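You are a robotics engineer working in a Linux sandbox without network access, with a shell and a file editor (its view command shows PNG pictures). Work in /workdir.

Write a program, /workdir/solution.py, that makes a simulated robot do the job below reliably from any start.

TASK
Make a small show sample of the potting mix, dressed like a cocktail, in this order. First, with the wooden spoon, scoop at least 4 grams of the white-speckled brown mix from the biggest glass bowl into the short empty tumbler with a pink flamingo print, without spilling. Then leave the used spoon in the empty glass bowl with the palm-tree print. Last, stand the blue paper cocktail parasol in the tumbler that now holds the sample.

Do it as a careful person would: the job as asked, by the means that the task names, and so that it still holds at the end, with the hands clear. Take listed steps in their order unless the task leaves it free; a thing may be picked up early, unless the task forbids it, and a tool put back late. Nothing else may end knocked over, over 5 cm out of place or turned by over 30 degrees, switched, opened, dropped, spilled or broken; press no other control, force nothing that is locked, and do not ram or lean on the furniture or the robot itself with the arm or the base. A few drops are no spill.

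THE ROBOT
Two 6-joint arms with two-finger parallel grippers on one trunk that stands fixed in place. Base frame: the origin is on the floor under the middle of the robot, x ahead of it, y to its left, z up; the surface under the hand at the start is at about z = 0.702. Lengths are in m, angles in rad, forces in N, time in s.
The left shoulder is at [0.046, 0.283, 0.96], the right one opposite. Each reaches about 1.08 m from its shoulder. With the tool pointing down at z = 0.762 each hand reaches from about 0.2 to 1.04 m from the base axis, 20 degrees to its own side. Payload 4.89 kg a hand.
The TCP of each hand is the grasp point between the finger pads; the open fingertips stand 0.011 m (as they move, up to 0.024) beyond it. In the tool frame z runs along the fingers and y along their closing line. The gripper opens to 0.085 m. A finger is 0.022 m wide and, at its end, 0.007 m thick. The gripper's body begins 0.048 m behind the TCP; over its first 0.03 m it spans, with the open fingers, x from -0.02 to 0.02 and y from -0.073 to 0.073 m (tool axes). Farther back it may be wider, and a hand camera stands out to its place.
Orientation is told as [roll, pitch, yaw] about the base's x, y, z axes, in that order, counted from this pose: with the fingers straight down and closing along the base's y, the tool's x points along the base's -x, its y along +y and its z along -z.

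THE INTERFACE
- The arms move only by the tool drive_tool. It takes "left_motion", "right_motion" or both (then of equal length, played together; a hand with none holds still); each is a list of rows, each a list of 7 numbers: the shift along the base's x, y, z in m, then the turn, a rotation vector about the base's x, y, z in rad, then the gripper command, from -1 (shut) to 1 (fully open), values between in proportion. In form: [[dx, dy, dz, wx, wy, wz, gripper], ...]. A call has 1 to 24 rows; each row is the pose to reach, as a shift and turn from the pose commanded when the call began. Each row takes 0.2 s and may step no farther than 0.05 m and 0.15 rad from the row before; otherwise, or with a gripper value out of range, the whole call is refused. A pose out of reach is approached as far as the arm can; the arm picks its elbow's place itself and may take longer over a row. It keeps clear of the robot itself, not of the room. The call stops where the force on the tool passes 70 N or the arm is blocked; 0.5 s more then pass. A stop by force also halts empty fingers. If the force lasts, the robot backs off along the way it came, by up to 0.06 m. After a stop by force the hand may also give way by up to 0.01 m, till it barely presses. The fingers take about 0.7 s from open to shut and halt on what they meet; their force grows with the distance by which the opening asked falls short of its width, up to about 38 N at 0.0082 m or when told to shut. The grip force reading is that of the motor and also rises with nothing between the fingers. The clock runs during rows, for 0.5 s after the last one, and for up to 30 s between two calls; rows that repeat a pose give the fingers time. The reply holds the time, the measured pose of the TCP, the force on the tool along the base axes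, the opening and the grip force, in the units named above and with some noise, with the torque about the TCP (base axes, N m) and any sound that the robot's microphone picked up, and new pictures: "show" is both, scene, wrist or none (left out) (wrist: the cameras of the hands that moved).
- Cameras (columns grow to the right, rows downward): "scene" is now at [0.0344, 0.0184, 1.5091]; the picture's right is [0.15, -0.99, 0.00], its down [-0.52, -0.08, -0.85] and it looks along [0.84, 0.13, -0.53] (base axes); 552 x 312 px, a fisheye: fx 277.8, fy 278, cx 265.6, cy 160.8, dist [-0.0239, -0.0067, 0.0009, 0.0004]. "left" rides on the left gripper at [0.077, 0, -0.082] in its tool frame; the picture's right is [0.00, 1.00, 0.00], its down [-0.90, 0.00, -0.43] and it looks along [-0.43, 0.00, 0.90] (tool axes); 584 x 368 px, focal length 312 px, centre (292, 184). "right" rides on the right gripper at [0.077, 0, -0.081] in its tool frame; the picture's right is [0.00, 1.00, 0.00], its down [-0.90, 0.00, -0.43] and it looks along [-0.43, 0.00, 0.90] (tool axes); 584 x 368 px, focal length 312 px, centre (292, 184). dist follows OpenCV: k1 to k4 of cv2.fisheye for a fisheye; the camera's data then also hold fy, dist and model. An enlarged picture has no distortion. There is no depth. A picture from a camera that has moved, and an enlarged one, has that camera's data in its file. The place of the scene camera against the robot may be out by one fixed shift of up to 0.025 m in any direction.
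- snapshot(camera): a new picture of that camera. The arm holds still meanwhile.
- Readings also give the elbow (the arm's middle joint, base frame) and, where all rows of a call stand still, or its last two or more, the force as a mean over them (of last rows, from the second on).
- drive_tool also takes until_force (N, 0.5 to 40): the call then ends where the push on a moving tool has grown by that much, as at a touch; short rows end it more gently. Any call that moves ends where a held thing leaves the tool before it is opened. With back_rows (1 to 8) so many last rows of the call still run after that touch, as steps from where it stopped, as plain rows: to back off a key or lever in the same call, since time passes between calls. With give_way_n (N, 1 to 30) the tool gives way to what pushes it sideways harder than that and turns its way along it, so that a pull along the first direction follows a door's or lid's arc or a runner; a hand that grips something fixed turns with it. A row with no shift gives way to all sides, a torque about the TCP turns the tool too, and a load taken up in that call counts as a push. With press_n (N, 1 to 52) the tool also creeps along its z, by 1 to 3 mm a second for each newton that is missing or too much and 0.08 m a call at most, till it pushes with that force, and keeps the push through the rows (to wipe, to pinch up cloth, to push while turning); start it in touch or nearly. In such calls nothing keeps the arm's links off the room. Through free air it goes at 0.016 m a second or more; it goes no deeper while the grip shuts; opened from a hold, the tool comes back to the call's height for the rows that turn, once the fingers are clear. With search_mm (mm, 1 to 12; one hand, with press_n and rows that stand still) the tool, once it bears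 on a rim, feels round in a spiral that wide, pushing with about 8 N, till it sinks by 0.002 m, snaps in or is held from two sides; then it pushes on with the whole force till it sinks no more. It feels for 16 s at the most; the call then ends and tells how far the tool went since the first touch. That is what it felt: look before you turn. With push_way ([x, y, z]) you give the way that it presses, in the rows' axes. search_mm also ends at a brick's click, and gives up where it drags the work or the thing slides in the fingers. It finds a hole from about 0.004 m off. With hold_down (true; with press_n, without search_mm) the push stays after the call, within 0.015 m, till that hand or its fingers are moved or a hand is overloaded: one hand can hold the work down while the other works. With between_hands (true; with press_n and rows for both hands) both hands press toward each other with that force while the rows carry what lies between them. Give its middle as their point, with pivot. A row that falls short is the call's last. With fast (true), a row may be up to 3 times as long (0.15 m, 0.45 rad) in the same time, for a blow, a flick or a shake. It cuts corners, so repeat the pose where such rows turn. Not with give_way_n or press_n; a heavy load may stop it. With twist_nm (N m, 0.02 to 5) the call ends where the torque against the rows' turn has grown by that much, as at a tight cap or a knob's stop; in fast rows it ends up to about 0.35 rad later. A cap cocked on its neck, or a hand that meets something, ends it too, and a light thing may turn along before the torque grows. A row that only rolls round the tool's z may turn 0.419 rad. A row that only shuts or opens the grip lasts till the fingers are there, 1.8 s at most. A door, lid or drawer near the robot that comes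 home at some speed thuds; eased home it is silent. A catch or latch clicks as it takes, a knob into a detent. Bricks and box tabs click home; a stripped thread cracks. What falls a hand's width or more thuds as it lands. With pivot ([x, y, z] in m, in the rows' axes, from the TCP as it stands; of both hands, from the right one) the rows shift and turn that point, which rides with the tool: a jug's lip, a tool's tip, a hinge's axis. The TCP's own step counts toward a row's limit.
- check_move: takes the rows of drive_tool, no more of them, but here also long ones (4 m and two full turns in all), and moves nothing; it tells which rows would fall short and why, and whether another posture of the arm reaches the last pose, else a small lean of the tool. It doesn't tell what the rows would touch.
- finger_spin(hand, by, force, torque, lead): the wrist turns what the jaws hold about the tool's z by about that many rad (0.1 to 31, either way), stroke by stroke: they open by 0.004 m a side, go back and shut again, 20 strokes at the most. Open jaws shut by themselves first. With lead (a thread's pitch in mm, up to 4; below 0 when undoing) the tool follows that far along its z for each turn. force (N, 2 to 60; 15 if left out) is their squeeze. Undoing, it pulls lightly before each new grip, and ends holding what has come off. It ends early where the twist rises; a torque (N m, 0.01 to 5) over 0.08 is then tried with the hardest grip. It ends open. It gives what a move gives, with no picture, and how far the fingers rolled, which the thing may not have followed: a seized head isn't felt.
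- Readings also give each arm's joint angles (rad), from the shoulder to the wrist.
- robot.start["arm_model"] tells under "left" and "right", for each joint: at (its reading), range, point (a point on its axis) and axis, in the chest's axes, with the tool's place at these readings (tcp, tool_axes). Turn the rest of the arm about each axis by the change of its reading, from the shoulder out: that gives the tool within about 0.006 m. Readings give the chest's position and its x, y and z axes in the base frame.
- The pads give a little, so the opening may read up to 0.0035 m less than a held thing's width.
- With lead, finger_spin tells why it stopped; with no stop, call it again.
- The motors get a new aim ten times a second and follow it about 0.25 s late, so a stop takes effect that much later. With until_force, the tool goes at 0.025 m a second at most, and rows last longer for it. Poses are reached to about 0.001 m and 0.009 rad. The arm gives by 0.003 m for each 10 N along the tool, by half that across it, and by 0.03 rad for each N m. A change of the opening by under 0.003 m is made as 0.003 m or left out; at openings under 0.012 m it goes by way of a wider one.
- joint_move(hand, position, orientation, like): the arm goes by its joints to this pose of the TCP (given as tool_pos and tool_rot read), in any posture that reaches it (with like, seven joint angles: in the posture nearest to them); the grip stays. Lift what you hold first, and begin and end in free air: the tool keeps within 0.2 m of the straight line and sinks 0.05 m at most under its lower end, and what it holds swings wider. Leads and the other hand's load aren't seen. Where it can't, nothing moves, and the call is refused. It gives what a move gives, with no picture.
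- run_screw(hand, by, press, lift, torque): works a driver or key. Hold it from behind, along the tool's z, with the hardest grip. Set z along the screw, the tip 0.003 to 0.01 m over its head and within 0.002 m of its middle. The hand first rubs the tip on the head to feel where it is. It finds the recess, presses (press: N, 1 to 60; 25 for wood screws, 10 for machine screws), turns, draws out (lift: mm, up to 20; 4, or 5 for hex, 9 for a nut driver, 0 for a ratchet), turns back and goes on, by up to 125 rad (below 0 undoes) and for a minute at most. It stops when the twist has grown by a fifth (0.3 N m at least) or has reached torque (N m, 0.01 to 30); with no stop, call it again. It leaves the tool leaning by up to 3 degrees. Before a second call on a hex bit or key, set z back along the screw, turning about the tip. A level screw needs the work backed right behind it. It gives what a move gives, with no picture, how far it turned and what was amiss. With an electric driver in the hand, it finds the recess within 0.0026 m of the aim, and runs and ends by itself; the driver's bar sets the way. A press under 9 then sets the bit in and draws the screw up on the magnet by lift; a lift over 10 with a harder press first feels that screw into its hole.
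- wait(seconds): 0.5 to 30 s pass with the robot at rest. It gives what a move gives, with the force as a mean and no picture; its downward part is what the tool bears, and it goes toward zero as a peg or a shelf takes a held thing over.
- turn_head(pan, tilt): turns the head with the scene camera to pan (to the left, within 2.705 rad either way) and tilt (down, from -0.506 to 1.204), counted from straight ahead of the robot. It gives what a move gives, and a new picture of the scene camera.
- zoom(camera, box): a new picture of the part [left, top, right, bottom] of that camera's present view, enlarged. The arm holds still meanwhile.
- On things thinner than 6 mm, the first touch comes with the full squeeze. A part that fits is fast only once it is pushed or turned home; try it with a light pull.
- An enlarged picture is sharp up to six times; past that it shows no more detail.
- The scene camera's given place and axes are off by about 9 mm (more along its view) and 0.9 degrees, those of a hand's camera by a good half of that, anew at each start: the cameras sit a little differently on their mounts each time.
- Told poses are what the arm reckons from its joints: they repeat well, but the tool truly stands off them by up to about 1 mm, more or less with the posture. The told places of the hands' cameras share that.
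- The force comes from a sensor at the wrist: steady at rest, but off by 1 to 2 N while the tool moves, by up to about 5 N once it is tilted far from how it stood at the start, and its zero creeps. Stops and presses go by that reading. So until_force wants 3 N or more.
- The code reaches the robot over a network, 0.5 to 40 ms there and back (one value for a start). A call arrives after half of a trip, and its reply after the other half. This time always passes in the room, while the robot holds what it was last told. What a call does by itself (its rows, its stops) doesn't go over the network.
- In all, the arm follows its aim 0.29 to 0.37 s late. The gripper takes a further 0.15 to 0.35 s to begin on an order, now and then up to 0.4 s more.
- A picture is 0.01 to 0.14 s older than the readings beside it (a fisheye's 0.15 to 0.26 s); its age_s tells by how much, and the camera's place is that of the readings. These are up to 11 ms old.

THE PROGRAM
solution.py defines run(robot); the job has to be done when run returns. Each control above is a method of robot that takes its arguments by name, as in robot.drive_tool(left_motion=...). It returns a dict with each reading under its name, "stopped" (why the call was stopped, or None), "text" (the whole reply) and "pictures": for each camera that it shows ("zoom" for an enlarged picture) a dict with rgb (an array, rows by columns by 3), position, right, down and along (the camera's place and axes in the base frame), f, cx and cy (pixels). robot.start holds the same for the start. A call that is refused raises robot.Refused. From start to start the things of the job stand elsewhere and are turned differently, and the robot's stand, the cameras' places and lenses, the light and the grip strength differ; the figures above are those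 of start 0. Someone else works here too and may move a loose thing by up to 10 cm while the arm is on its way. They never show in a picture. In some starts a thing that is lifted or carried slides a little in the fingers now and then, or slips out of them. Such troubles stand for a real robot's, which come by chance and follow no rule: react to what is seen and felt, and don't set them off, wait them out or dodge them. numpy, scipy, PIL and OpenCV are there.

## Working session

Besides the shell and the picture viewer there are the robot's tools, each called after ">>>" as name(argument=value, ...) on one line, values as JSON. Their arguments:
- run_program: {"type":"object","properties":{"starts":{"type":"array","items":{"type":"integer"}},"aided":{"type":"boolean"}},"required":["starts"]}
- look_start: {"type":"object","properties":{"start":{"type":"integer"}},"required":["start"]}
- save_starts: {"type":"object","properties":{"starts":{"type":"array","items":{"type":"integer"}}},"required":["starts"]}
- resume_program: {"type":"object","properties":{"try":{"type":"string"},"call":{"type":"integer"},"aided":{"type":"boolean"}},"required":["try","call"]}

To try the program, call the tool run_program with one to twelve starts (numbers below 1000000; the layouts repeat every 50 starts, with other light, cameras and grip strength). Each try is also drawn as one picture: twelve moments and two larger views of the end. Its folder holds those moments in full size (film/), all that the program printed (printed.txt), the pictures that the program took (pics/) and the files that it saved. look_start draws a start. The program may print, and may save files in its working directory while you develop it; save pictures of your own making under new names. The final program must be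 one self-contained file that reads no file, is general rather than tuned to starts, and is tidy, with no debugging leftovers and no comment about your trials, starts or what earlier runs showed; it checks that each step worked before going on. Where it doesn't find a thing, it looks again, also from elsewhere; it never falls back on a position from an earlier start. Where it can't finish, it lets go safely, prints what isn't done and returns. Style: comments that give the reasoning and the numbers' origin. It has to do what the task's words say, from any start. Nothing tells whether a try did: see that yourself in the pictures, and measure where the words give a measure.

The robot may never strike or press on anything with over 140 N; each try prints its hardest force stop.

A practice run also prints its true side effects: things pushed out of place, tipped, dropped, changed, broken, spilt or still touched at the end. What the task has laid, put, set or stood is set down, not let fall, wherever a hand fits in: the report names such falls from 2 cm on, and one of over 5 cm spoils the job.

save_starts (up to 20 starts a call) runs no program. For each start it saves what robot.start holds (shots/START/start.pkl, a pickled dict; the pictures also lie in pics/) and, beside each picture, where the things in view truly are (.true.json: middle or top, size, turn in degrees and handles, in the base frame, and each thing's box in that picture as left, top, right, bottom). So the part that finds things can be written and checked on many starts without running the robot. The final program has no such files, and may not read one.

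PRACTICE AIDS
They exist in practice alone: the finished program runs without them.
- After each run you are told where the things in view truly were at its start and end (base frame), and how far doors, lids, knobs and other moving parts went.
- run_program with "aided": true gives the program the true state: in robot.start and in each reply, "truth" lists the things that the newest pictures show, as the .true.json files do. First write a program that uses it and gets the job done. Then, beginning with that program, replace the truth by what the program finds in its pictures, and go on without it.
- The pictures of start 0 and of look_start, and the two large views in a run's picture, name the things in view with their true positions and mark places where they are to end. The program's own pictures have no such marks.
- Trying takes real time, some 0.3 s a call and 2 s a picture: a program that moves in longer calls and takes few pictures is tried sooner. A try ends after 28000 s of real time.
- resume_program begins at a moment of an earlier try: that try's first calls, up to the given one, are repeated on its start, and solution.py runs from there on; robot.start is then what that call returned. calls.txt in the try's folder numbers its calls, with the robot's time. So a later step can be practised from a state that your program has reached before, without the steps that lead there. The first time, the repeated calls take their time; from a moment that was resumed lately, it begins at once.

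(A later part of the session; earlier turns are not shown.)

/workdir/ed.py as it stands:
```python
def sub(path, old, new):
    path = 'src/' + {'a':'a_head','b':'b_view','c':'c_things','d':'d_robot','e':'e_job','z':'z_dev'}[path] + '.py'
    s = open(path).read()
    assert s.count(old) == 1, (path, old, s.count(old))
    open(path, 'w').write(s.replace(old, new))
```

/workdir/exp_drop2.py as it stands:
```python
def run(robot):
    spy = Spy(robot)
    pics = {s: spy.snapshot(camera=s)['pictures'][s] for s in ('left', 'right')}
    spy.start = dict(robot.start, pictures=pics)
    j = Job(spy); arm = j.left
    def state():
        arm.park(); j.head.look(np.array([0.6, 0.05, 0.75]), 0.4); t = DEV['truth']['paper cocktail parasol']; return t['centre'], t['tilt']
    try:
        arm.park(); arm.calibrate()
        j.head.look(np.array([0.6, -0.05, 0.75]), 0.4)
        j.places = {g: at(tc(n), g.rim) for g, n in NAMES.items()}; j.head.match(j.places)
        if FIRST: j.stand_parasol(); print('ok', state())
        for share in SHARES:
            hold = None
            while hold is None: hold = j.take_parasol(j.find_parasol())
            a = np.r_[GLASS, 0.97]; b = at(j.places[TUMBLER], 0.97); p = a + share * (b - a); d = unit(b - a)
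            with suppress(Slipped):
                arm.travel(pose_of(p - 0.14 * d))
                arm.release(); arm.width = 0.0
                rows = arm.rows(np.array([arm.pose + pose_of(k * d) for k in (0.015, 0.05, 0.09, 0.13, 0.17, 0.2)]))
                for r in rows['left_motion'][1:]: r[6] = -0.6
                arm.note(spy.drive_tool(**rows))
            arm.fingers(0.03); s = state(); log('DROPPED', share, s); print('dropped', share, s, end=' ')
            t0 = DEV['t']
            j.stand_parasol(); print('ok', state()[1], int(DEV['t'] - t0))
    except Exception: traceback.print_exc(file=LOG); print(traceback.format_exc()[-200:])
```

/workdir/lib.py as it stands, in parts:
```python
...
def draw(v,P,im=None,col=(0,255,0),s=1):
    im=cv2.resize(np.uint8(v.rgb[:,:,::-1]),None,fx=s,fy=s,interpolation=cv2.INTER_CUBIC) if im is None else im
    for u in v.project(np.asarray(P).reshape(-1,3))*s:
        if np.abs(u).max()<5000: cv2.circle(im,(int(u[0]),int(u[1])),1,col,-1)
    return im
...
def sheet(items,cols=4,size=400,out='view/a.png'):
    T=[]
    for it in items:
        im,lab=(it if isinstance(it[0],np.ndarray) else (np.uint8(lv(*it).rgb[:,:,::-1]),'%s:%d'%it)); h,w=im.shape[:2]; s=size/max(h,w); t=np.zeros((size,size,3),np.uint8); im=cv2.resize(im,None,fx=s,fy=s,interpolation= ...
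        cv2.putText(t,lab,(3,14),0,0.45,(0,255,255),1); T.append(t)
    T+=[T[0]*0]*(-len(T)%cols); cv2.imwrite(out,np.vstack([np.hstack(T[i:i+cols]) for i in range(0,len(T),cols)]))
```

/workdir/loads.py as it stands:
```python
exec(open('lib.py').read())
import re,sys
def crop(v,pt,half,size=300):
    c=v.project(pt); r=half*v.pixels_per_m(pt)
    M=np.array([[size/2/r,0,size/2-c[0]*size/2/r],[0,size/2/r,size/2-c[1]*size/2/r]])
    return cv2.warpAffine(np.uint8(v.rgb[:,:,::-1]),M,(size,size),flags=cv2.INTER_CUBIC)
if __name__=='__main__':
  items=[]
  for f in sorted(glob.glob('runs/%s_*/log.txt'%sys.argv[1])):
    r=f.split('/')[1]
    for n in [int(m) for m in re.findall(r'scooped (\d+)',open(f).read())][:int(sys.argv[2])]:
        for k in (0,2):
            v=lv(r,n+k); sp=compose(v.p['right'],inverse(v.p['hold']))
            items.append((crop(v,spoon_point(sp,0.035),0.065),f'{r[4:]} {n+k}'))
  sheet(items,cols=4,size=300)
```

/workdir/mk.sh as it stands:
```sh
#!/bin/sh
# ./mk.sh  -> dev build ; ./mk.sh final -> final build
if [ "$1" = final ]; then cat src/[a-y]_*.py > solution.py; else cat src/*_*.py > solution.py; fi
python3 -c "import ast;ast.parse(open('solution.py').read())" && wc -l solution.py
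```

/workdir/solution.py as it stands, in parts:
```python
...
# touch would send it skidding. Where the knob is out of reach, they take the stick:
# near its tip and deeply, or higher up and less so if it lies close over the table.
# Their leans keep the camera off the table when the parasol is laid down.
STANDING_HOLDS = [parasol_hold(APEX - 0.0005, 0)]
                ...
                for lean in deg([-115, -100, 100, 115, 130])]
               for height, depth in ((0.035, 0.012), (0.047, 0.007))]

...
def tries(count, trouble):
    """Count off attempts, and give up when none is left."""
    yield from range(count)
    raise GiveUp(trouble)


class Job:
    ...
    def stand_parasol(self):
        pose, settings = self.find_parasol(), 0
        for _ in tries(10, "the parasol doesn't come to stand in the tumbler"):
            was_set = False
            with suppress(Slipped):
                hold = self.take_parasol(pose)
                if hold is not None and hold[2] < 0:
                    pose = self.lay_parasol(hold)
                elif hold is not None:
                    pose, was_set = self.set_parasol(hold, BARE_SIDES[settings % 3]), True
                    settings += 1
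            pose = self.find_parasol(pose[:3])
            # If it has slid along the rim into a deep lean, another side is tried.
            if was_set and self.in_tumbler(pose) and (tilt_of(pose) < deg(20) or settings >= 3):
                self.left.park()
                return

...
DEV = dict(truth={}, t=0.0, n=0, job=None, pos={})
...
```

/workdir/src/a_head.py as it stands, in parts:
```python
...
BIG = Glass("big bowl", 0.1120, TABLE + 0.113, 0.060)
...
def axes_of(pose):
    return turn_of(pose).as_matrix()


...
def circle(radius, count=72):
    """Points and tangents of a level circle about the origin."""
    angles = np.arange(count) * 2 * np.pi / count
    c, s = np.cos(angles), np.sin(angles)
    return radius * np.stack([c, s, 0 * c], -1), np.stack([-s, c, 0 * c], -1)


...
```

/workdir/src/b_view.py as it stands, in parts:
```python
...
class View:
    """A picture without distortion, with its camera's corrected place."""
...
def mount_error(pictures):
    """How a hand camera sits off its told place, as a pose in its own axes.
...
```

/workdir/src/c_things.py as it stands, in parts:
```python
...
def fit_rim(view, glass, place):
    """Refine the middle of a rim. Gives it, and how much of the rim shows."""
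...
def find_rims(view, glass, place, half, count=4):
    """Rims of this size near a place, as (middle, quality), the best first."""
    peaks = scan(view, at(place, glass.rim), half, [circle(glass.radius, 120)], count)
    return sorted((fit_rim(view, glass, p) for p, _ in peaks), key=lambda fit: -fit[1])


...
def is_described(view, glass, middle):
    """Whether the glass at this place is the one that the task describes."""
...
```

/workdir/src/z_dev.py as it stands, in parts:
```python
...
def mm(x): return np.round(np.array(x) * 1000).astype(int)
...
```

View /workdir/view/a.png

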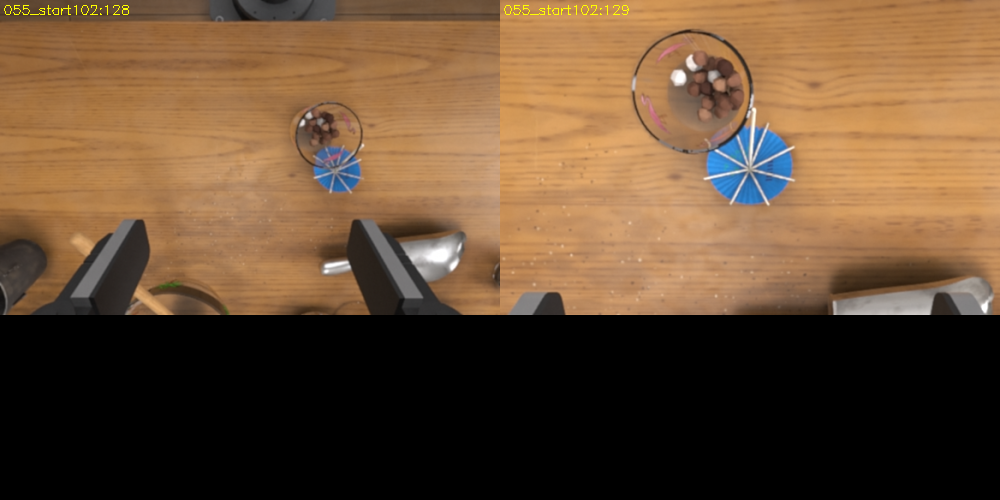

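```bash
cd /workdir && python3 - <<'EOF'
from ed import sub
sub('e', "((0.035, 0.012), (0.047, 0.007))]", "((0.035, 0.012), (0.047, 0.007), (0.06, 0.007))]")
sub('e', """# near its tip and deeply, or higher up and less so if it lies close over the table.
""", """# near its tip and deeply, or higher up and less so where a glass or the table is close.
""")
sub('e', 'tries(10, "the parasol doesn', 'tries(14, "the parasol doesn')
s=open('exp_drop2.py').read()
s=s.replace("""            j.stand_parasol(); print('ok', state()[1], int(DEV['t'] - t0))
""","""            j.stand_parasol(); print('ok', state()[1], int(DEV['t'] - t0))
""")
open('exp_drop2.py','w').write(s)
EOF
./mk.sh; (echo "FIRST=False; GLASS=(0.971,0.119); SHARES=[1.0,0.97,0.8,0.75,0.7,0.65,0.6,0.5,0.3,0.2]"; cat exp_drop2.py) >> solution.py
```

```text
1457 solution.py
```

>>> resume_program(try="046_start102", call=183, aided=true)

```text
start 102: the program ran to its end; ended at 1034 s after 829 calls; force stops 0; side effects: parasol is still touched; parasol was dropped, not set down; picture: runs/056_start102/film.png
truly, at the start (base frame, m): wooden spoon middle [0.595, -0.165, 0.71], turned 88.0 degrees; big palm-print bowl middle [0.95, -0.106, 0.758], turned -90.0 degrees; flamingo tumbler middle [0.448, 0.01, 0.745], turned -57.0 degrees; medium palm-print bowl middle [0.725, -0.175, 0.742], turned -85.0 degrees; paper cocktail parasol middle [0.971, 0.119, 0.83], turned -85.0 degrees; small flamingo bowl middle [0.76, 0.195, 0.738], turned -35.0 degrees; plain glass tumbler middle [0.665, 0.325, 0.745], turned -20.0 degrees; flour scoop middle [0.615, 0.13, 0.723], turned -86.0 degrees; palm-print tumbler middle [0.79, 0.335, 0.745], turned 0.0 degrees; small nursery pot middle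 [0.645, -0.42, 0.744], turned -90.0 degrees; small palm-print bowl middle [0.775, 0.025, 0.738], turned -70.0 degrees; flamingo stirrer middle [0.988, 0.129, 0.808], turned -89.0 degrees; potted climbing plant middle [0.84, -0.37, 0.815], turned -90.0 degrees; potted tradescantia middle [0.959, 0.258, 0.863], turned -90.0 degrees
truly, at the end (base frame, m): wooden spoon middle [0.651, -0.195, 0.789], turned 14.0 degrees; big palm-print bowl middle [0.95, -0.106, 0.758], turned -90.0 degrees; flamingo tumbler middle [0.448, 0.009, 0.745], turned -58.0 degrees; medium palm-print bowl middle [0.725, -0.175, 0.742], turned -85.0 degrees; paper cocktail parasol middle [0.885, 0.096, 0.902], turned -130.0 degrees; tall flamingo glass middle [0.98, 0.12, 0.782], turned -90.0 degrees; potted tradescantia middle [0.959, 0.258, 0.863], turned -90.0 degrees; small palm-print bowl middle [0.775, 0.025, 0.738], turned -70.0 degrees; small flamingo bowl middle [0.76, 0.195, 0.738], turned -35.0 degrees; flour scoop middle [0.648, 0.135, 0.723], turned -66.0 degrees; flamingo tumbler middle [1.029, -0.26, 0.745], turned -90.0 degrees
truly, parts that move: left table drawer slides from 0 (shut) to 300 (open) mm: 0 at the start, 0 to 0 on the way, 0 at the end
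dropped 1.0 ([0.513, -0.018, 0.72], 70) ok 15 45
dropped 0.97 ([0.524, 0.028, 0.721], 69) ok 12 83
dropped 0.8 ([0.607, 0.072, 0.745], 148) ok 15 85
dropped 0.75 ([0.629, 0.058, 0.749], 159) ok 10 110
dropped 0.7 ([0.705, 0.066, 0.749], 19) ok 7 38
dropped 0.65 ([0.564, 0.036, 0.745], 148) ok 8 97
dropped 0.6 ([0.745, 0.076, 0.762], 26) ok 9 37
dropped 0.5 ([0.768, 0.082, 0.761], 40) ok 14 38
^^^^^^^^^^^^
  File "solution.py", line 688, in drive
    raise GiveUp(f"the {self.side} arm stopped short ({stopped or 'out of reach'})")
<run_path>.GiveUp: the left arm stopped short (out of reach)
```

```bash
cd /workdir && grep -v "track\|check:\|canopy" runs/056_start102/log.txt | grep -B3 -A2 "flour\|stop:" | grep -v "easiest 2" | cut -c1-130 | head -60
```

```text
454.3    * MOVED paper cocktail parasol [ -84   11 -158] tilt 148 
460.0 DROPPED 0.8 ([0.607, 0.072, 0.745], 148)
465.5   easiest 5 (array([  7,   7, -55]), array([ 38.1, -19.7,   4.9]))
477.6    * MOVED flour scoop [10  0  0] tilt 21 stand_parasol>take_parasol
477.6 parasol taken True 0.0041 [-3 -3  2]
--
477.6   easiest 1 (array([ -9,   0, -55]), array([90., 55.,  0.]))
492.5    stop: stopped in row 4 (left hand): the force  stand_parasol>lay_parasol
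518.0 parasol taken True 0.0033 [-3 -2  0]
--
568.1    text: heard: thud 
574.0 DROPPED 0.75 ([0.629, 0.058, 0.749], 159)
579.7   easiest 5 (array([ -8,   5, -55]), array([ 31.2, -27. ,   1.2]))
591.6    * MOVED flour scoop [23  5  0] tilt 2 stand_parasol>take_parasol
591.6 parasol taken True 0.0041 [ 1  0 -2]
--
852.2 parasol taken True 0.0033 [-2  0 -1]
852.2   easiest 1 (array([-4,  0, 36]), array([  0., -22.,   0.]))
862.5    stop: stopped in row 2 (left hand): the force  stand_parasol>set_parasol
865.8 parasol set -150.0 [-1 -1  0]
882.3   easiest 1 (array([ 0,  0, 35]), array([-0. , -7.4,  6.3]))
```

```bash
cd /workdir && python3 - <<'EOF'
from ed import sub
sub('e', """# The working hold has the handle right across the pads and
# just clear of the hand camera. The fingers then fit inside the big bowl.
""", """# The working hold has the handle right across the pads and just clear of the
# hand camera. The fingers then fit inside the big bowl.
""")
EOF
./mk.sh final; awk 'length>112{print FILENAME": "FNR": "length}' solution.py; python3 -m pyflakes solution.py 2>&1 | head; grep -n -i "start\b\|trial\|run \|debug\|print(" solution.py; cp solution.py final_v2.py
```

```text
1377 solution.py
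solution.py: 459: 113
solution.py: 524: 115
solution.py: 641: 113
solution.py: 1030: 116
solution.py: 1059: 114
solution.py: 1133: 116
solution.py: 1140: 115
solution.py: 1213: 115
python3.13: No module named pyflakes
133:def climb(score, start, steps, halvings=3):
135:    best, steps = np.array(start, float), np.array(steps, float)
651:        self.lens = robot.start["pictures"][side]
657:        self.note(robot.start)
1374:            print(f"Stopped: {trouble}. Not done:", "; ".join(name for name, _ in steps[count:]))
1377:    print("Done.")
```

>>> run_program(starts=[20,21,22,23,24,25,26,27,28,29])

```text
start 20: the program ran to its end; ended at 313 s after 261 calls; force stops 0; side effects: none; picture: runs/057_start20/film.png
truly, at the start (base frame, m): wooden spoon middle [0.595, -0.165, 0.71], turned 88.0 degrees; big palm-print bowl middle [0.95, -0.105, 0.758], turned -90.0 degrees; flamingo tumbler middle [0.468, -0.083, 0.745], turned 29.0 degrees; medium palm-print bowl middle [0.725, -0.175, 0.742], turned -85.0 degrees; paper cocktail parasol middle [0.971, 0.12, 0.83], turned -85.0 degrees; flour scoop middle [0.615, 0.13, 0.723], turned -86.0 degrees; small nursery pot middle [0.645, -0.42, 0.744], turned -90.0 degrees; plain glass tumbler middle [0.665, 0.325, 0.745], turned -20.0 degrees; small flamingo bowl middle [0.76, 0.195, 0.738], turned -35.0 degrees; potted climbing plant middle [0.84, -0.37, 0.815], turned -90.0 degrees; small palm-print bowl middle [0.775, 0.025, 0.738], turned -70.0 degrees; palm-print tumbler middle [0.79, 0.335, 0.745], turned 0.0 degrees
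truly, at the end (base frame, m): wooden spoon middle [0.612, -0.252, 0.789], turned 9.0 degrees; big palm-print bowl middle [0.95, -0.105, 0.758], turned -90.0 degrees; flamingo tumbler middle [0.468, -0.083, 0.745], turned 29.0 degrees; medium palm-print bowl middle [0.69, -0.241, 0.742], turned -83.0 degrees; paper cocktail parasol middle [0.448, -0.099, 0.76], turned -83.0 degrees
truly, parts that move: left table drawer slides from 0 (shut) to 300 (open) mm: 0 at the start, 0 to 0 on the way, 0 at the end; right table drawer slides from 0 (shut) to 300 (open) mm: 0 at the start, 0 to 0 on the way, 0 at the end; kitchen scale tare button slides from 0 (shut) to 2 (open) mm: -0 at the start, -0 to -0 on the way, -0 at the end
Done.

start 21: the program ran to its end; ended at 486 s after 397 calls; force stops 0; side effects: parasol was dropped, not set down; picture: runs/057_start21/film.png
truly, at the start (base frame, m): wooden spoon middle [0.495, -0.115, 0.71], turned 88.0 degrees; big palm-print bowl middle [0.85, -0.056, 0.758], turned -90.0 degrees; flamingo tumbler middle [0.321, -0.015, 0.745], turned -104.0 degrees; medium palm-print bowl middle [0.625, -0.125, 0.742], turned -85.0 degrees; paper cocktail parasol middle [0.871, 0.169, 0.83], turned -85.0 degrees; potted climbing plant middle [0.74, -0.32, 0.815], turned -90.0 degrees; small nursery pot middle [0.545, -0.37, 0.744], turned -90.0 degrees; small flamingo bowl middle [0.66, 0.245, 0.738], turned -35.0 degrees; flour scoop middle [0.515, 0.18, 0.723], turned -86.0 degrees; small palm-print bowl middle [0.675, 0.075, 0.738], turned -70.0 degrees; kitchen scale middle [0.585, -0.575, 0.711], turned -90.0 degrees; flamingo stirrer middle [0.888, 0.179, 0.808], turned -89.0 degrees; plain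 glass tumbler middle [0.565, 0.375, 0.745], turned -20.0 degrees; spotted paper straw middle [0.892, 0.165, 0.825], turned -88.0 degrees; flamingo tumbler middle [0.929, -0.21, 0.745], turned -90.0 degrees; palm-print tumbler middle [0.69, 0.385, 0.745], turned 0.0 degrees
truly, at the end (base frame, m): wooden spoon middle [0.552, -0.152, 0.789], turned 20.0 degrees; big palm-print bowl middle [0.85, -0.056, 0.758], turned -90.0 degrees; flamingo tumbler middle [0.321, -0.016, 0.745], turned -102.0 degrees; medium palm-print bowl middle [0.625, -0.125, 0.742], turned -85.0 degrees; paper cocktail parasol middle [0.299, -0.029, 0.76], turned -118.0 degrees; small nursery pot middle [0.545, -0.37, 0.744], turned -90.0 degrees; plain glass tumbler middle [0.565, 0.375, 0.745], turned -20.0 degrees; kitchen scale tare button middle [0.499, -0.63, 0.721], slid to -0.0 (shut 0.0, open 0.002)
truly, parts that move: left table drawer slides from 0 (shut) to 300 (open) mm: 0 at the start, 0 to 0 on the way, 0 at the end; pull-out reading board slides from 0 (shut) to 150 (open) mm: 150 at the start, 150 to 150 on the way, 150 at the end; kitchen scale tare button slides from 0 (shut) to 2 (open) mm: -0 at the start, -0 to -0 on the way, -0 at the end
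Done.

start 22: the program ran to its end; ended at 310 s after 267 calls; force stops 0; side effects: none; picture: runs/057_start22/film.png
truly, at the start (base frame, m): wooden spoon middle [0.595, -0.115, 0.71], turned 88.0 degrees; big palm-print bowl middle [0.95, -0.056, 0.758], turned -90.0 degrees; flamingo tumbler middle [0.37, -0.001, 0.745], turned -80.0 degrees; medium palm-print bowl middle [0.725, -0.125, 0.742], turned -85.0 degrees; paper cocktail parasol middle [0.971, 0.169, 0.83], turned -85.0 degrees; plain glass tumbler middle [0.665, 0.375, 0.745], turned -20.0 degrees; flour scoop middle [0.615, 0.18, 0.723], turned -86.0 degrees; small flamingo bowl middle [0.76, 0.245, 0.738], turned -35.0 degrees; palm-print tumbler middle [0.79, 0.385, 0.745], turned 0.0 degrees; small palm-print bowl middle [0.775, 0.075, 0.738], turned -70.0 degrees; small nursery pot middle [0.645, -0.37, 0.744], turned -90.0 degrees; potted tradescantia middle [0.959, 0.308, 0.863], turned -90.0 degrees
truly, at the end (base frame, m): wooden spoon middle [0.63, -0.2, 0.789], turned 14.0 degrees; big palm-print bowl middle [0.95, -0.056, 0.758], turned -90.0 degrees; flamingo tumbler middle [0.37, -0.001, 0.745], turned -80.0 degrees; medium palm-print bowl middle [0.706, -0.181, 0.742], turned -85.0 degrees; paper cocktail parasol middle [0.348, -0.014, 0.76], turned -83.0 degrees
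truly, parts that move: left table drawer slides from 0 (shut) to 300 (open) mm: 0 at the start, 0 to 0 on the way, 0 at the end; right table drawer slides from 0 (shut) to 300 (open) mm: 0 at the start, 0 to 0 on the way, 0 at the end; kitchen scale tare button slides from 0 (shut) to 2 (open) mm: -0 at the start, -0 to -0 on the way, -0 at the end; pull-out reading board slides from 0 (shut) to 150 (open) mm: 150 at the start, 150 to 150 on the way, 150 at the end
Done.

start 23: the program ran to its end; ended at 305 s after 262 calls; force stops 0; side effects: none; picture: runs/057_start23/film.png
truly, at the start (base frame, m): wooden spoon middle [0.545, -0.115, 0.71], turned 88.0 degrees; big palm-print bowl middle [0.9, -0.056, 0.758], turned -90.0 degrees; flamingo tumbler middle [0.417, 0.034, 0.745], turned -131.0 degrees; medium palm-print bowl middle [0.675, -0.125, 0.742], turned -85.0 degrees; paper cocktail parasol middle [0.921, 0.169, 0.83], turned -85.0 degrees; small flamingo bowl middle [0.71, 0.245, 0.738], turned -35.0 degrees; flour scoop middle [0.565, 0.18, 0.723], turned -86.0 degrees; plain glass tumbler middle [0.615, 0.375, 0.745], turned -20.0 degrees; small palm-print bowl middle [0.725, 0.075, 0.738], turned -70.0 degrees; palm-print tumbler middle [0.74, 0.385, 0.745], turned 0.0 degrees; small nursery pot middle [0.595, -0.37, 0.744], turned -90.0 degrees; potted tradescantia middle [0.909, 0.308, 0.863], turned -90.0 degrees; tall flamingo glass middle [0.929, 0.17, 0.782], turned -90.0 degrees; potted climbing plant middle [0.79, -0.32, 0.815], turned -90.0 degrees
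truly, at the end (base frame, m): wooden spoon middle [0.574, -0.211, 0.789], turned 14.0 degrees; big palm-print bowl middle [0.9, -0.056, 0.758], turned -90.0 degrees; flamingo tumbler middle [0.417, 0.034, 0.745], turned -131.0 degrees; medium palm-print bowl middle [0.651, -0.194, 0.742], turned -85.0 degrees; paper cocktail parasol middle [0.395, 0.021, 0.76], turned -83.0 degrees; small nursery pot middle [0.595, -0.37, 0.744], turned -90.0 degrees; plain glass tumbler middle [0.615, 0.375, 0.745], turned -20.0 degrees
truly, parts that move: kitchen scale tare button slides from 0 (shut) to 2 (open) mm: -0 at the start, -0 to -0 on the way, -0 at the end; left table drawer slides from 0 (shut) to 300 (open) mm: 0 at the start, 0 to 0 on the way, 0 at the end; right table drawer slides from 0 (shut) to 300 (open) mm: 0 at the start, 0 to 0 on the way, 0 at the end
Done.

start 24: the program ran to its end; ended at 342 s after 239 calls; force stops 0; side effects: none; picture: runs/057_start24/film.png
truly, at the start (base frame, m): wooden spoon middle [0.495, -0.165, 0.71], turned 88.0 degrees; big palm-print bowl middle [0.85, -0.106, 0.758], turned -90.0 degrees; flamingo tumbler middle [0.331, -0.001, 0.745], turned 174.0 degrees; medium palm-print bowl middle [0.625, -0.175, 0.742], turned -85.0 degrees; paper cocktail parasol middle [0.871, 0.119, 0.83], turned -85.0 degrees; small flamingo bowl middle [0.66, 0.195, 0.738], turned -35.0 degrees; potted climbing plant middle [0.74, -0.37, 0.815], turned -90.0 degrees; plain glass tumbler middle [0.565, 0.325, 0.745], turned -20.0 degrees; palm-print tumbler middle [0.69, 0.335, 0.745], turned 0.0 degrees; flour scoop middle [0.515, 0.13, 0.723], turned -86.0 degrees; small nursery pot middle [0.545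, -0.42, 0.744], turned -90.0 degrees; small palm-print bowl middle [0.675, 0.025, 0.738], turned -70.0 degrees; flamingo stirrer middle [0.888, 0.129, 0.808], turned -89.0 degrees; spotted paper straw middle [0.892, 0.115, 0.825], turned -88.0 degrees; potted tradescantia middle [0.859, 0.259, 0.863], turned -90.0 degrees; tall flamingo glass middle [0.879, 0.12, 0.782], turned -90.0 degrees
truly, at the end (base frame, m): wooden spoon middle [0.55, -0.197, 0.789], turned 16.0 degrees; big palm-print bowl middle [0.85, -0.106, 0.758], turned -90.0 degrees; flamingo tumbler middle [0.331, -0.001, 0.745], turned 174.0 degrees; medium palm-print bowl middle [0.625, -0.175, 0.742], turned -85.0 degrees; paper cocktail parasol middle [0.31, -0.013, 0.759], turned -87.0 degrees; small nursery pot middle [0.545, -0.42, 0.744], turned -90.0 degrees; plain glass tumbler middle [0.565, 0.325, 0.745], turned -20.0 degrees
truly, parts that move: left table drawer slides from 0 (shut) to 300 (open) mm: 0 at the start, 0 to 0 on the way, 0 at the end; pull-out reading board slides from 0 (shut) to 150 (open) mm: 150 at the start, 150 to 150 on the way, 150 at the end
Done.

start 25: the program ran to its end; ended at 319 s after 236 calls; force stops 0; side effects: none; picture: runs/057_start25/film.png
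truly, at the start (base frame, m): wooden spoon middle [0.545, -0.115, 0.71], turned 88.0 degrees; big palm-print bowl middle [0.9, -0.056, 0.758], turned -90.0 degrees; flamingo tumbler middle [0.342, 0.027, 0.745], turned 54.0 degrees; medium palm-print bowl middle [0.675, -0.125, 0.742], turned -85.0 degrees; paper cocktail parasol middle [0.921, 0.169, 0.83], turned -85.0 degrees; small flamingo bowl middle [0.71, 0.245, 0.738], turned -35.0 degrees; potted climbing plant middle [0.79, -0.32, 0.815], turned -90.0 degrees; flour scoop middle [0.565, 0.18, 0.723], turned -86.0 degrees; small palm-print bowl middle [0.725, 0.075, 0.738], turned -70.0 degrees; flamingo stirrer middle [0.938, 0.179, 0.808], turned -89.0 degrees; plain glass tumbler middle [0.615, 0.375, 0.745], turned -20.0 degrees; small nursery pot middle [0.595, -0.37, 0.744], turned -90.0 degrees; spotted paper straw middle [0.942, 0.165, 0.825], turned -88.0 degrees; palm-print tumbler middle [0.74, 0.385, 0.745], turned 0.0 degrees; potted tradescantia middle [0.909, 0.308, 0.863], turned -90.0 degrees; tall flamingo glass middle [0.929, 0.17, 0.782], turned -90.0 degrees
truly, at the end (base frame, m): wooden spoon middle [0.602, -0.155, 0.789], turned 19.0 degrees; big palm-print bowl middle [0.9, -0.056, 0.758], turned -90.0 degrees; flamingo tumbler middle [0.342, 0.027, 0.745], turned 54.0 degrees; medium palm-print bowl middle [0.675, -0.125, 0.742], turned -85.0 degrees; paper cocktail parasol middle [0.921, 0.169, 0.83], turned -85.0 degrees; small nursery pot middle [0.595, -0.37, 0.744], turned -90.0 degrees; plain glass tumbler middle [0.615, 0.375, 0.745], turned -20.0 degrees
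truly, parts that move: kitchen scale tare button slides from 0 (shut) to 2 (open) mm: -0 at the start, -0 to -0 on the way, -0 at the end; left table drawer slides from 0 (shut) to 300 (open) mm: 0 at the start, 0 to 0 on the way, 0 at the end; right table drawer slides from 0 (shut) to 300 (open) mm: 0 at the start, 0 to 0 on the way, 0 at the end
Stopped: the spoon is nowhere to be seen. Not done: leave the spoon in the empty bowl; stand the parasol in the tumbler

start 26: the program ran to its end; ended at 250 s after 188 calls; force stops 0; side effects: none; picture: runs/057_start26/film.png
truly, at the start (base frame, m): wooden spoon middle [0.427, -0.085, 0.71], turned -70.0 degrees; big palm-print bowl middle [0.85, -0.006, 0.758], turned -90.0 degrees; flamingo tumbler middle [0.263, 0.011, 0.745], turned -56.0 degrees; medium palm-print bowl middle [0.625, -0.075, 0.742], turned -85.0 degrees; paper cocktail parasol middle [0.871, 0.219, 0.83], turned -85.0 degrees; small flamingo bowl middle [0.66, 0.295, 0.738], turned -35.0 degrees; flamingo stirrer middle [0.888, 0.229, 0.808], turned -89.0 degrees; spotted paper straw middle [0.892, 0.215, 0.825], turned -88.0 degrees; small palm-print bowl middle [0.675, 0.125, 0.738], turned -70.0 degrees; flour scoop middle [0.515, 0.23, 0.723], turned -86.0 degrees; palm-print tumbler middle [0.69, 0.435, 0.745], turned 0.0 degrees; plain glass tumbler middle [0.565, 0.425, 0.745], turned -20.0 degrees; potted tradescantia middle [0.859, 0.359, 0.863], turned -90.0 degrees; tall flamingo glass middle [0.879, 0.22, 0.782], turned -90.0 degrees; small nursery pot middle [0.545, -0.32, 0.744], turned -90.0 degrees; potted climbing plant middle [0.74, -0.27, 0.815], turned -90.0 degrees
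truly, at the end (base frame, m): wooden spoon middle [0.554, -0.107, 0.789], turned 25.0 degrees; big palm-print bowl middle [0.85, -0.006, 0.758], turned -90.0 degrees; flamingo tumbler middle [0.263, 0.011, 0.745], turned -56.0 degrees; medium palm-print bowl middle [0.625, -0.075, 0.742], turned -85.0 degrees; paper cocktail parasol middle [0.241, -0.003, 0.76], turned -82.0 degrees; plain glass tumbler middle [0.565, 0.425, 0.745], turned -20.0 degrees; small nursery pot middle [0.545, -0.32, 0.744], turned -90.0 degrees; kitchen scale tare button middle [0.499, -0.58, 0.721], slid to -0.0 (shut 0.0, open 0.002)
truly, parts that move: kitchen scale tare button slides from 0 (shut) to 2 (open) mm: -0 at the start, -0 to -0 on the way, -0 at the end; left table drawer slides from 0 (shut) to 300 (open) mm: 0 at the start, 0 to 0 on the way, 0 at the end; right table drawer slides from 0 (shut) to 300 (open) mm: 0 at the start, 0 to 0 on the way, 0 at the end; pull-out reading board slides from 0 (shut) to 150 (open) mm: 150 at the start, 150 to 150 on the way, 150 at the end
Done.

start 27: the program ran to its end; ended at 104 s after 107 calls; force stops 0; side effects: wooden spoon is still touched; picture: runs/057_start27/film.png
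truly, at the start (base frame, m): wooden spoon middle [0.595, -0.115, 0.71], turned 88.0 degrees; big palm-print bowl middle [1.013, -0.02, 0.758], turned -95.0 degrees; flamingo tumbler middle [0.488, 0.017, 0.745], turned 149.0 degrees; medium palm-print bowl middle [0.725, -0.125, 0.742], turned -85.0 degrees; paper cocktail parasol middle [0.971, 0.169, 0.83], turned -85.0 degrees; flour scoop middle [0.615, 0.18, 0.723], turned -86.0 degrees; small flamingo bowl middle [0.76, 0.245, 0.738], turned -35.0 degrees; plain glass tumbler middle [0.665, 0.375, 0.745], turned -20.0 degrees; small palm-print bowl middle [0.775, 0.075, 0.738], turned -70.0 degrees; small nursery pot middle [0.645, -0.37, 0.744], turned -90.0 degrees; potted climbing plant middle [0.84, -0.32, 0.815], turned -90.0 degrees
truly, at the end (base frame, m): wooden spoon middle [0.362, -0.38, 1.118], turned 4.0 degrees; big palm-print bowl middle [1.013, -0.02, 0.758], turned -95.0 degrees; flamingo tumbler middle [0.488, 0.017, 0.745], turned 149.0 degrees; medium palm-print bowl middle [0.725, -0.125, 0.742], turned -85.0 degrees; paper cocktail parasol middle [0.971, 0.169, 0.83], turned -85.0 degrees
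truly, parts that move: left table drawer slides from 0 (shut) to 300 (open) mm: 0 at the start, 0 to 0 on the way, 0 at the end; right table drawer slides from 0 (shut) to 300 (open) mm: 0 at the start, 0 to 0 on the way, 0 at the end
Stopped: the right arm stopped short (out of reach). Not done: scoop the sample into the tumbler; leave the spoon in the empty bowl; stand the parasol in the tumbler

start 28: the program ran to its end; ended at 405 s after 301 calls; force stops 0; side effects: none; picture: runs/057_start28/film.png
truly, at the start (base frame, m): wooden spoon middle [0.545, -0.115, 0.71], turned 88.0 degrees; big palm-print bowl middle [0.9, -0.056, 0.758], turned -90.0 degrees; flamingo tumbler middle [0.321, -0.037, 0.745], turned 145.0 degrees; medium palm-print bowl middle [0.675, -0.125, 0.742], turned -85.0 degrees; paper cocktail parasol middle [0.921, 0.169, 0.83], turned -85.0 degrees; small flamingo bowl middle [0.71, 0.245, 0.738], turned -35.0 degrees; small nursery pot middle [0.595, -0.37, 0.744], turned -90.0 degrees; plain glass tumbler middle [0.615, 0.375, 0.745], turned -20.0 degrees; flour scoop middle [0.565, 0.18, 0.723], turned -86.0 degrees; palm-print tumbler middle [0.74, 0.385, 0.745], turned 0.0 degrees; potted climbing plant middle [0.79, -0.32, 0.815], turned -90.0 degrees; small palm-print bowl middle [0.725, 0.075, 0.738], turned -70.0 degrees; flamingo stirrer middle [0.938, 0.179, 0.808], turned -89.0 degrees; potted tradescantia middle [0.909, 0.308, 0.863], turned -90.0 degrees; tall flamingo glass middle [0.929, 0.17, 0.782], turned -90.0 degrees
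truly, at the end (base frame, m): wooden spoon middle [0.563, -0.191, 0.789], turned 16.0 degrees; big palm-print bowl middle [0.9, -0.056, 0.758], turned -90.0 degrees; flamingo tumbler middle [0.321, -0.037, 0.745], turned 145.0 degrees; medium palm-print bowl middle [0.638, -0.17, 0.742], turned -83.0 degrees; paper cocktail parasol middle [0.3, -0.05, 0.76], turned -83.0 degrees; small nursery pot middle [0.595, -0.37, 0.744], turned -90.0 degrees; plain glass tumbler middle [0.615, 0.375, 0.745], turned -20.0 degrees
truly, parts that move: kitchen scale tare button slides from 0 (shut) to 2 (open) mm: -0 at the start, -0 to -0 on the way, -0 at the end; left table drawer slides from 0 (shut) to 300 (open) mm: 0 at the start, 0 to 0 on the way, 0 at the end; right table drawer slides from 0 (shut) to 300 (open) mm: 0 at the start, 0 to 0 on the way, 0 at the end
Done.

start 29: the program ran to its end; ended at 103 s after 72 calls; force stops 0; side effects: none; picture: runs/057_start29/film.png
truly, at the start (base frame, m): wooden spoon middle [0.493, -0.104, 0.71], turned 110.0 degrees; big palm-print bowl middle [0.9, -0.005, 0.758], turned -90.0 degrees; flamingo tumbler middle [0.305, 0.066, 0.745], turned -140.0 degrees; medium palm-print bowl middle [0.675, -0.075, 0.742], turned -85.0 degrees; paper cocktail parasol middle [0.921, 0.22, 0.83], turned -85.0 degrees; small nursery pot middle [0.595, -0.32, 0.744], turned -90.0 degrees; flour scoop middle [0.565, 0.23, 0.723], turned -86.0 degrees; small flamingo bowl middle [0.71, 0.295, 0.738], turned -35.0 degrees; potted climbing plant middle [0.79, -0.27, 0.815], turned -90.0 degrees; plain glass tumbler middle [0.615, 0.425, 0.745], turned -20.0 degrees; small palm-print bowl middle [0.725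, 0.125, 0.738], turned -70.0 degrees; palm-print tumbler middle [0.74, 0.435, 0.745], turned 0.0 degrees; flamingo stirrer middle [0.938, 0.229, 0.808], turned -89.0 degrees
truly, at the end (base frame, m): wooden spoon middle [0.493, -0.104, 0.71], turned 110.0 degrees; big palm-print bowl middle [0.9, -0.005, 0.758], turned -90.0 degrees; flamingo tumbler middle [0.305, 0.066, 0.745], turned -140.0 degrees; medium palm-print bowl middle [0.675, -0.075, 0.742], turned -85.0 degrees; paper cocktail parasol middle [0.921, 0.22, 0.83], turned -85.0 degrees; plain glass tumbler middle [0.615, 0.425, 0.745], turned -20.0 degrees; small nursery pot middle [0.595, -0.32, 0.744], turned -90.0 degrees; kitchen scale tare button middle [0.549, -0.58, 0.721], slid to -0.0 (shut 0.0, open 0.002)
truly, parts that move: kitchen scale tare button slides from 0 (shut) to 2 (open) mm: -0 at the start, -0 to -0 on the way, -0 at the end; left table drawer slides from 0 (shut) to 300 (open) mm: 0 at the start, 0 to 0 on the way, 0 at the end; right table drawer slides from 0 (shut) to 300 (open) mm: 0 at the start, 0 to 0 on the way, 0 at the end
Stopped: not found: big bowl. Not done: find the glassware; scoop the sample into the tumbler; leave the spoon in the empty bowl; stand the parasol in the tumbler
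```

```bash
cd /workdir && for s in 21 25 27 29; do echo == $s; ls runs/057_start$s/pics | grep png | wc -l; done; ls runs/057_start29/pics | tr '\n' ' '; cat runs/057_start29/pics/*001*.json | head -40; cat runs/057_start29/calls.txt | tr '\n' ';'
```

```text
== 21
123
== 25
85
== 27
41
== 29
28
000_left.json 000_left.png 000_right.json 000_right.png 000_scene.json 000_scene.png 001_scene.json 001_scene.png 003_left.json 003_left.png 005_left.json 005_left.png 007_left.json 007_left.png 011_right.json 011_right.png 013_right.json 013_right.png 015_right.json 015_right.png 018_zoom.json 018_zoom.png 019_zoom.json 019_zoom.png 022_right.json 022_right.png 026_right.json 026_right.png 029_right.json 029_right.png 032_zoom.json 032_zoom.png 033_zoom.json 033_zoom.png 036_right.json 036_right.png 041_right.json 041_right.png 046_left.json 046_left.png 051_right.json 051_right.png 056_right.json 056_right.png 061_left.json 061_left.png 066_right.json 066_right.png 071_right.json 071_right.png 075_right.json 075_right.png 080_left.json 080_left.png 085_right.json 085_right.png {"position": [0.0171, -0.0001, 1.4753], "right": [-0.0009, -1.0, 0.0], "down": [-0.752, 0.0007, -0.6591], "along": [0.6591, -0.0006, -0.752], "f": 277.8, "cx": 265.6, "cy": 160.8, "fy": 278.0, "dist": [-0.0239, -0.0067, 0.0009, 0.0004], "model": "fisheye", "age_s": 0.201}1 1.2 s turn_head;2 3.5 s drive_tool;3 3.5 s snapshot;4 4.6 s drive_tool;5 4.6 s snapshot;6 6.1 s drive_tool;7 6.1 s snapshot;8 8.0 s drive_tool;9 10.3 s drive_tool;10 10.3 s snapshot;11 11.4 s drive_tool;12 11.4 s snapshot;13 12.9 s drive_tool;14 12.9 s snapshot;15 14.8 s drive_tool;16 14.8 s zoom;17 14.8 s zoom;18 15.0 s check_move;19 19.5 s drive_tool;20 19.5 s snapshot;21 19.6 s check_move;22 22.7 s drive_tool;23 22.7 s snapshot;24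 23.0 s check_move;25 24.9 s drive_tool;26 24.9 s snapshot;27 29.9 s drive_tool;28 29.9 s zoom;29 29.9 s zoom;30 30.2 s check_move;31 32.5 s drive_tool;32 32.5 s snapshot;33 34.8 s drive_tool;34 34.9 s check_move;35 38.6 s drive_tool;36 38.6 s snapshot;37 42.3 s drive_tool;38 42.4 s check_move;39 45.1 s drive_tool;40 45.1 s snapshot;41 47.8 s drive_tool;42 47.9 s check_move;43 50.6 s drive_tool;44 50.6 s snapshot;45 53.3 s drive_tool;46 53.4 s check_move;47 57.3 s drive_tool;48 57.3 s snapshot;49 61.2 s drive_tool;50 61.3 s check_move;51 64.4 s drive_tool;52 64.4 s snapshot;53 67.5 s drive_tool;54 67.6 s check_move;55 70.9 s drive_tool;56 70.9 s snapshot;57 74.2 s drive_tool;58 74.3 s check_move;59 79.2 s drive_tool;60 79.2 s snapshot;61 79.3 s check_move;62 80.4 s drive_tool;63 80.4 s snapshot;64 84.9 s drive_tool;65 85.0 s check_move;66 88.7 s drive_tool;67 88.7 s snapshot;68 92.4 s drive_tool;69 92.5 s check_move;70 97.4 s drive_tool;71 97.4 s snapshot;72 102.6 s drive_tool;
```

View /workdir/runs/057_start29/film.png

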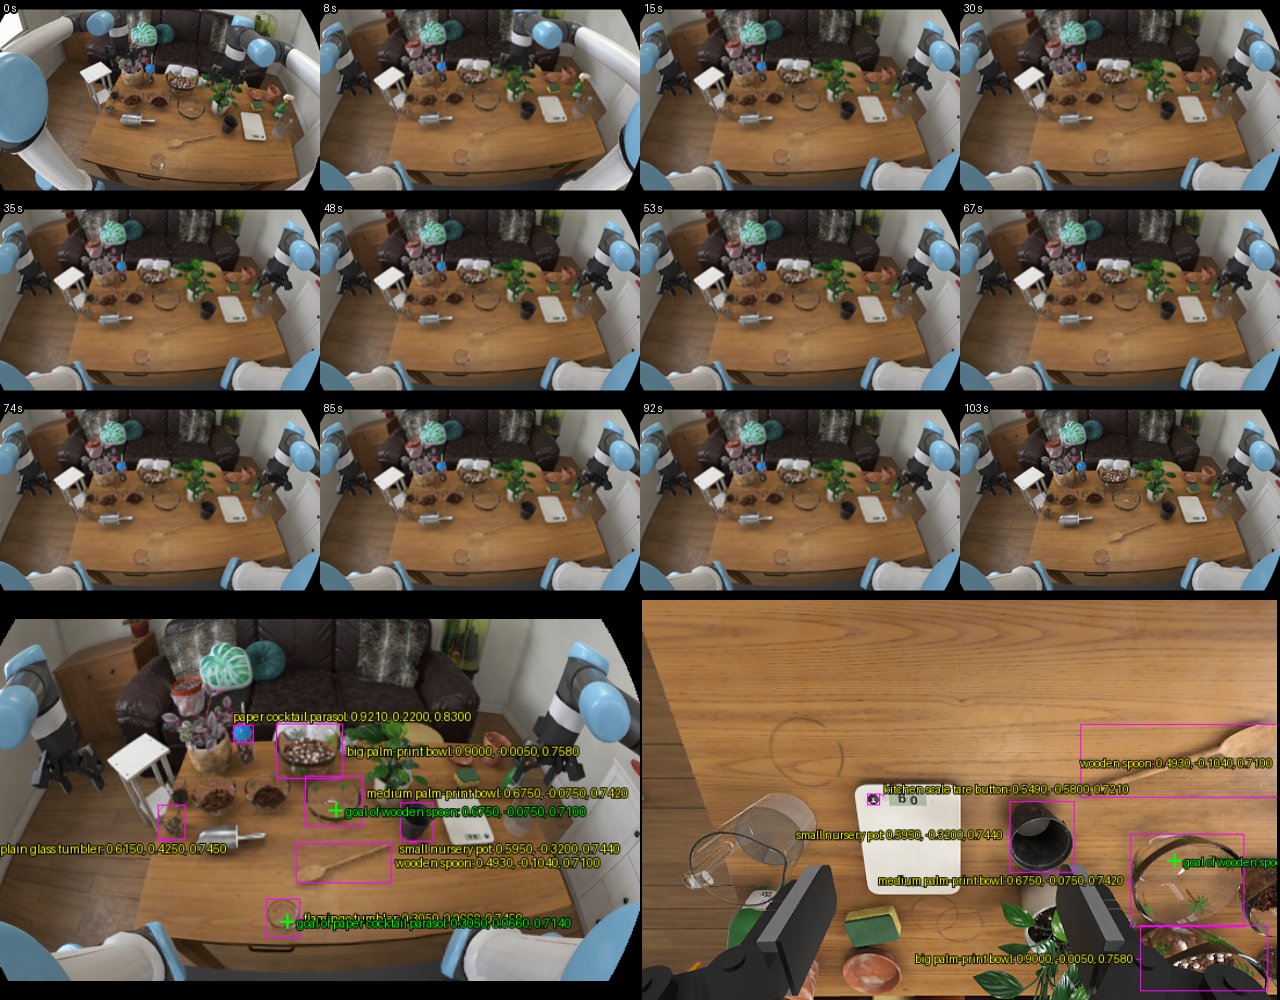

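```bash
cd /workdir && cat > fl.py <<'EOF'
exec(open('loads.py').read().split("if __name__")[0])
import json,os
def pic(r,name):
    f=glob.glob(f'runs/{r}/pics/{name}*.png')[0]; d=json.load(open(f[:-4]+'.json')); d['rgb']=cv2.imread(f)[:,:,::-1]; return d
def names(r): return sorted(os.path.basename(f)[:-4] for f in glob.glob(f'runs/{r}/pics/*.png'))
_m={}
def mount(r,side):
    if (r,side) not in _m: _m[r,side]=mount_error([pic(r,n) for n in [n for n in names(r) if n.endswith(side) and not n.startswith('000')][:3]])
    return _m[r,side]
def fv(r,name,side=None):
    n=[k for k in names(r) if k.startswith(name)][0]; p=pic(r,n); side=side or n[4:]
    if side in('left','right'):
        ax=np.array([p[k] for k in('right','down','along')]).T; m=mount(r,side)
        return View(p,ax@axes_of(m)@ax.T,ax@m[:3])
    return View(p)
EOF
cat > t15.py <<'EOF'
exec(open('fl.py').read())
r='057_start29'; T=np.array([.9,-.005,BIG.rim]); items=[]
print(mm(mount(r,'right')[:3]))
for n in ('019','029','071','075'):
    v=fv(r,n); fits=find_rims(v,BIG,T,0.12); print(n,[(mm(p-T)[:2].tolist(),round(q,2)) for p,q in fits],is_described(v,BIG,fits[0][0]), fit_rim(v,BIG,T)[1])
    items.append((draw(v,T+circle(BIG.radius,60)[0]),n))
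sheet(items,cols=2,size=600)
EOF
python3 t15.py
```

```text
[ 5.1 -2.2 -8.7]
019 [([-22.2, 2.8], 0.46), ([40.1, 4.1], 0.21), ([76.9, 0.4], 0.14), ([-83.2, -21.4], 0.12)] True 0.2306814816318724
029 [([1.2, 4.0], 0.33), ([51.4, -17.1], 0.16), ([-31.3, -118.5], 0.16), ([45.6, -29.0], 0.14)] True 0.328277510399431
071 [([1.8, 3.3], 0.31), ([-27.8, -108.3], 0.17), ([48.5, -34.1], 0.14), ([56.2, -17.3], 0.13)] True 0.3082861552003874
075 [([-0.6, 1.0], 0.23), ([45.4, 2.2], 0.2), ([98.9, 0.6], 0.16), ([28.0, -5.6], 0.13)] True 0.22814768545597552
```

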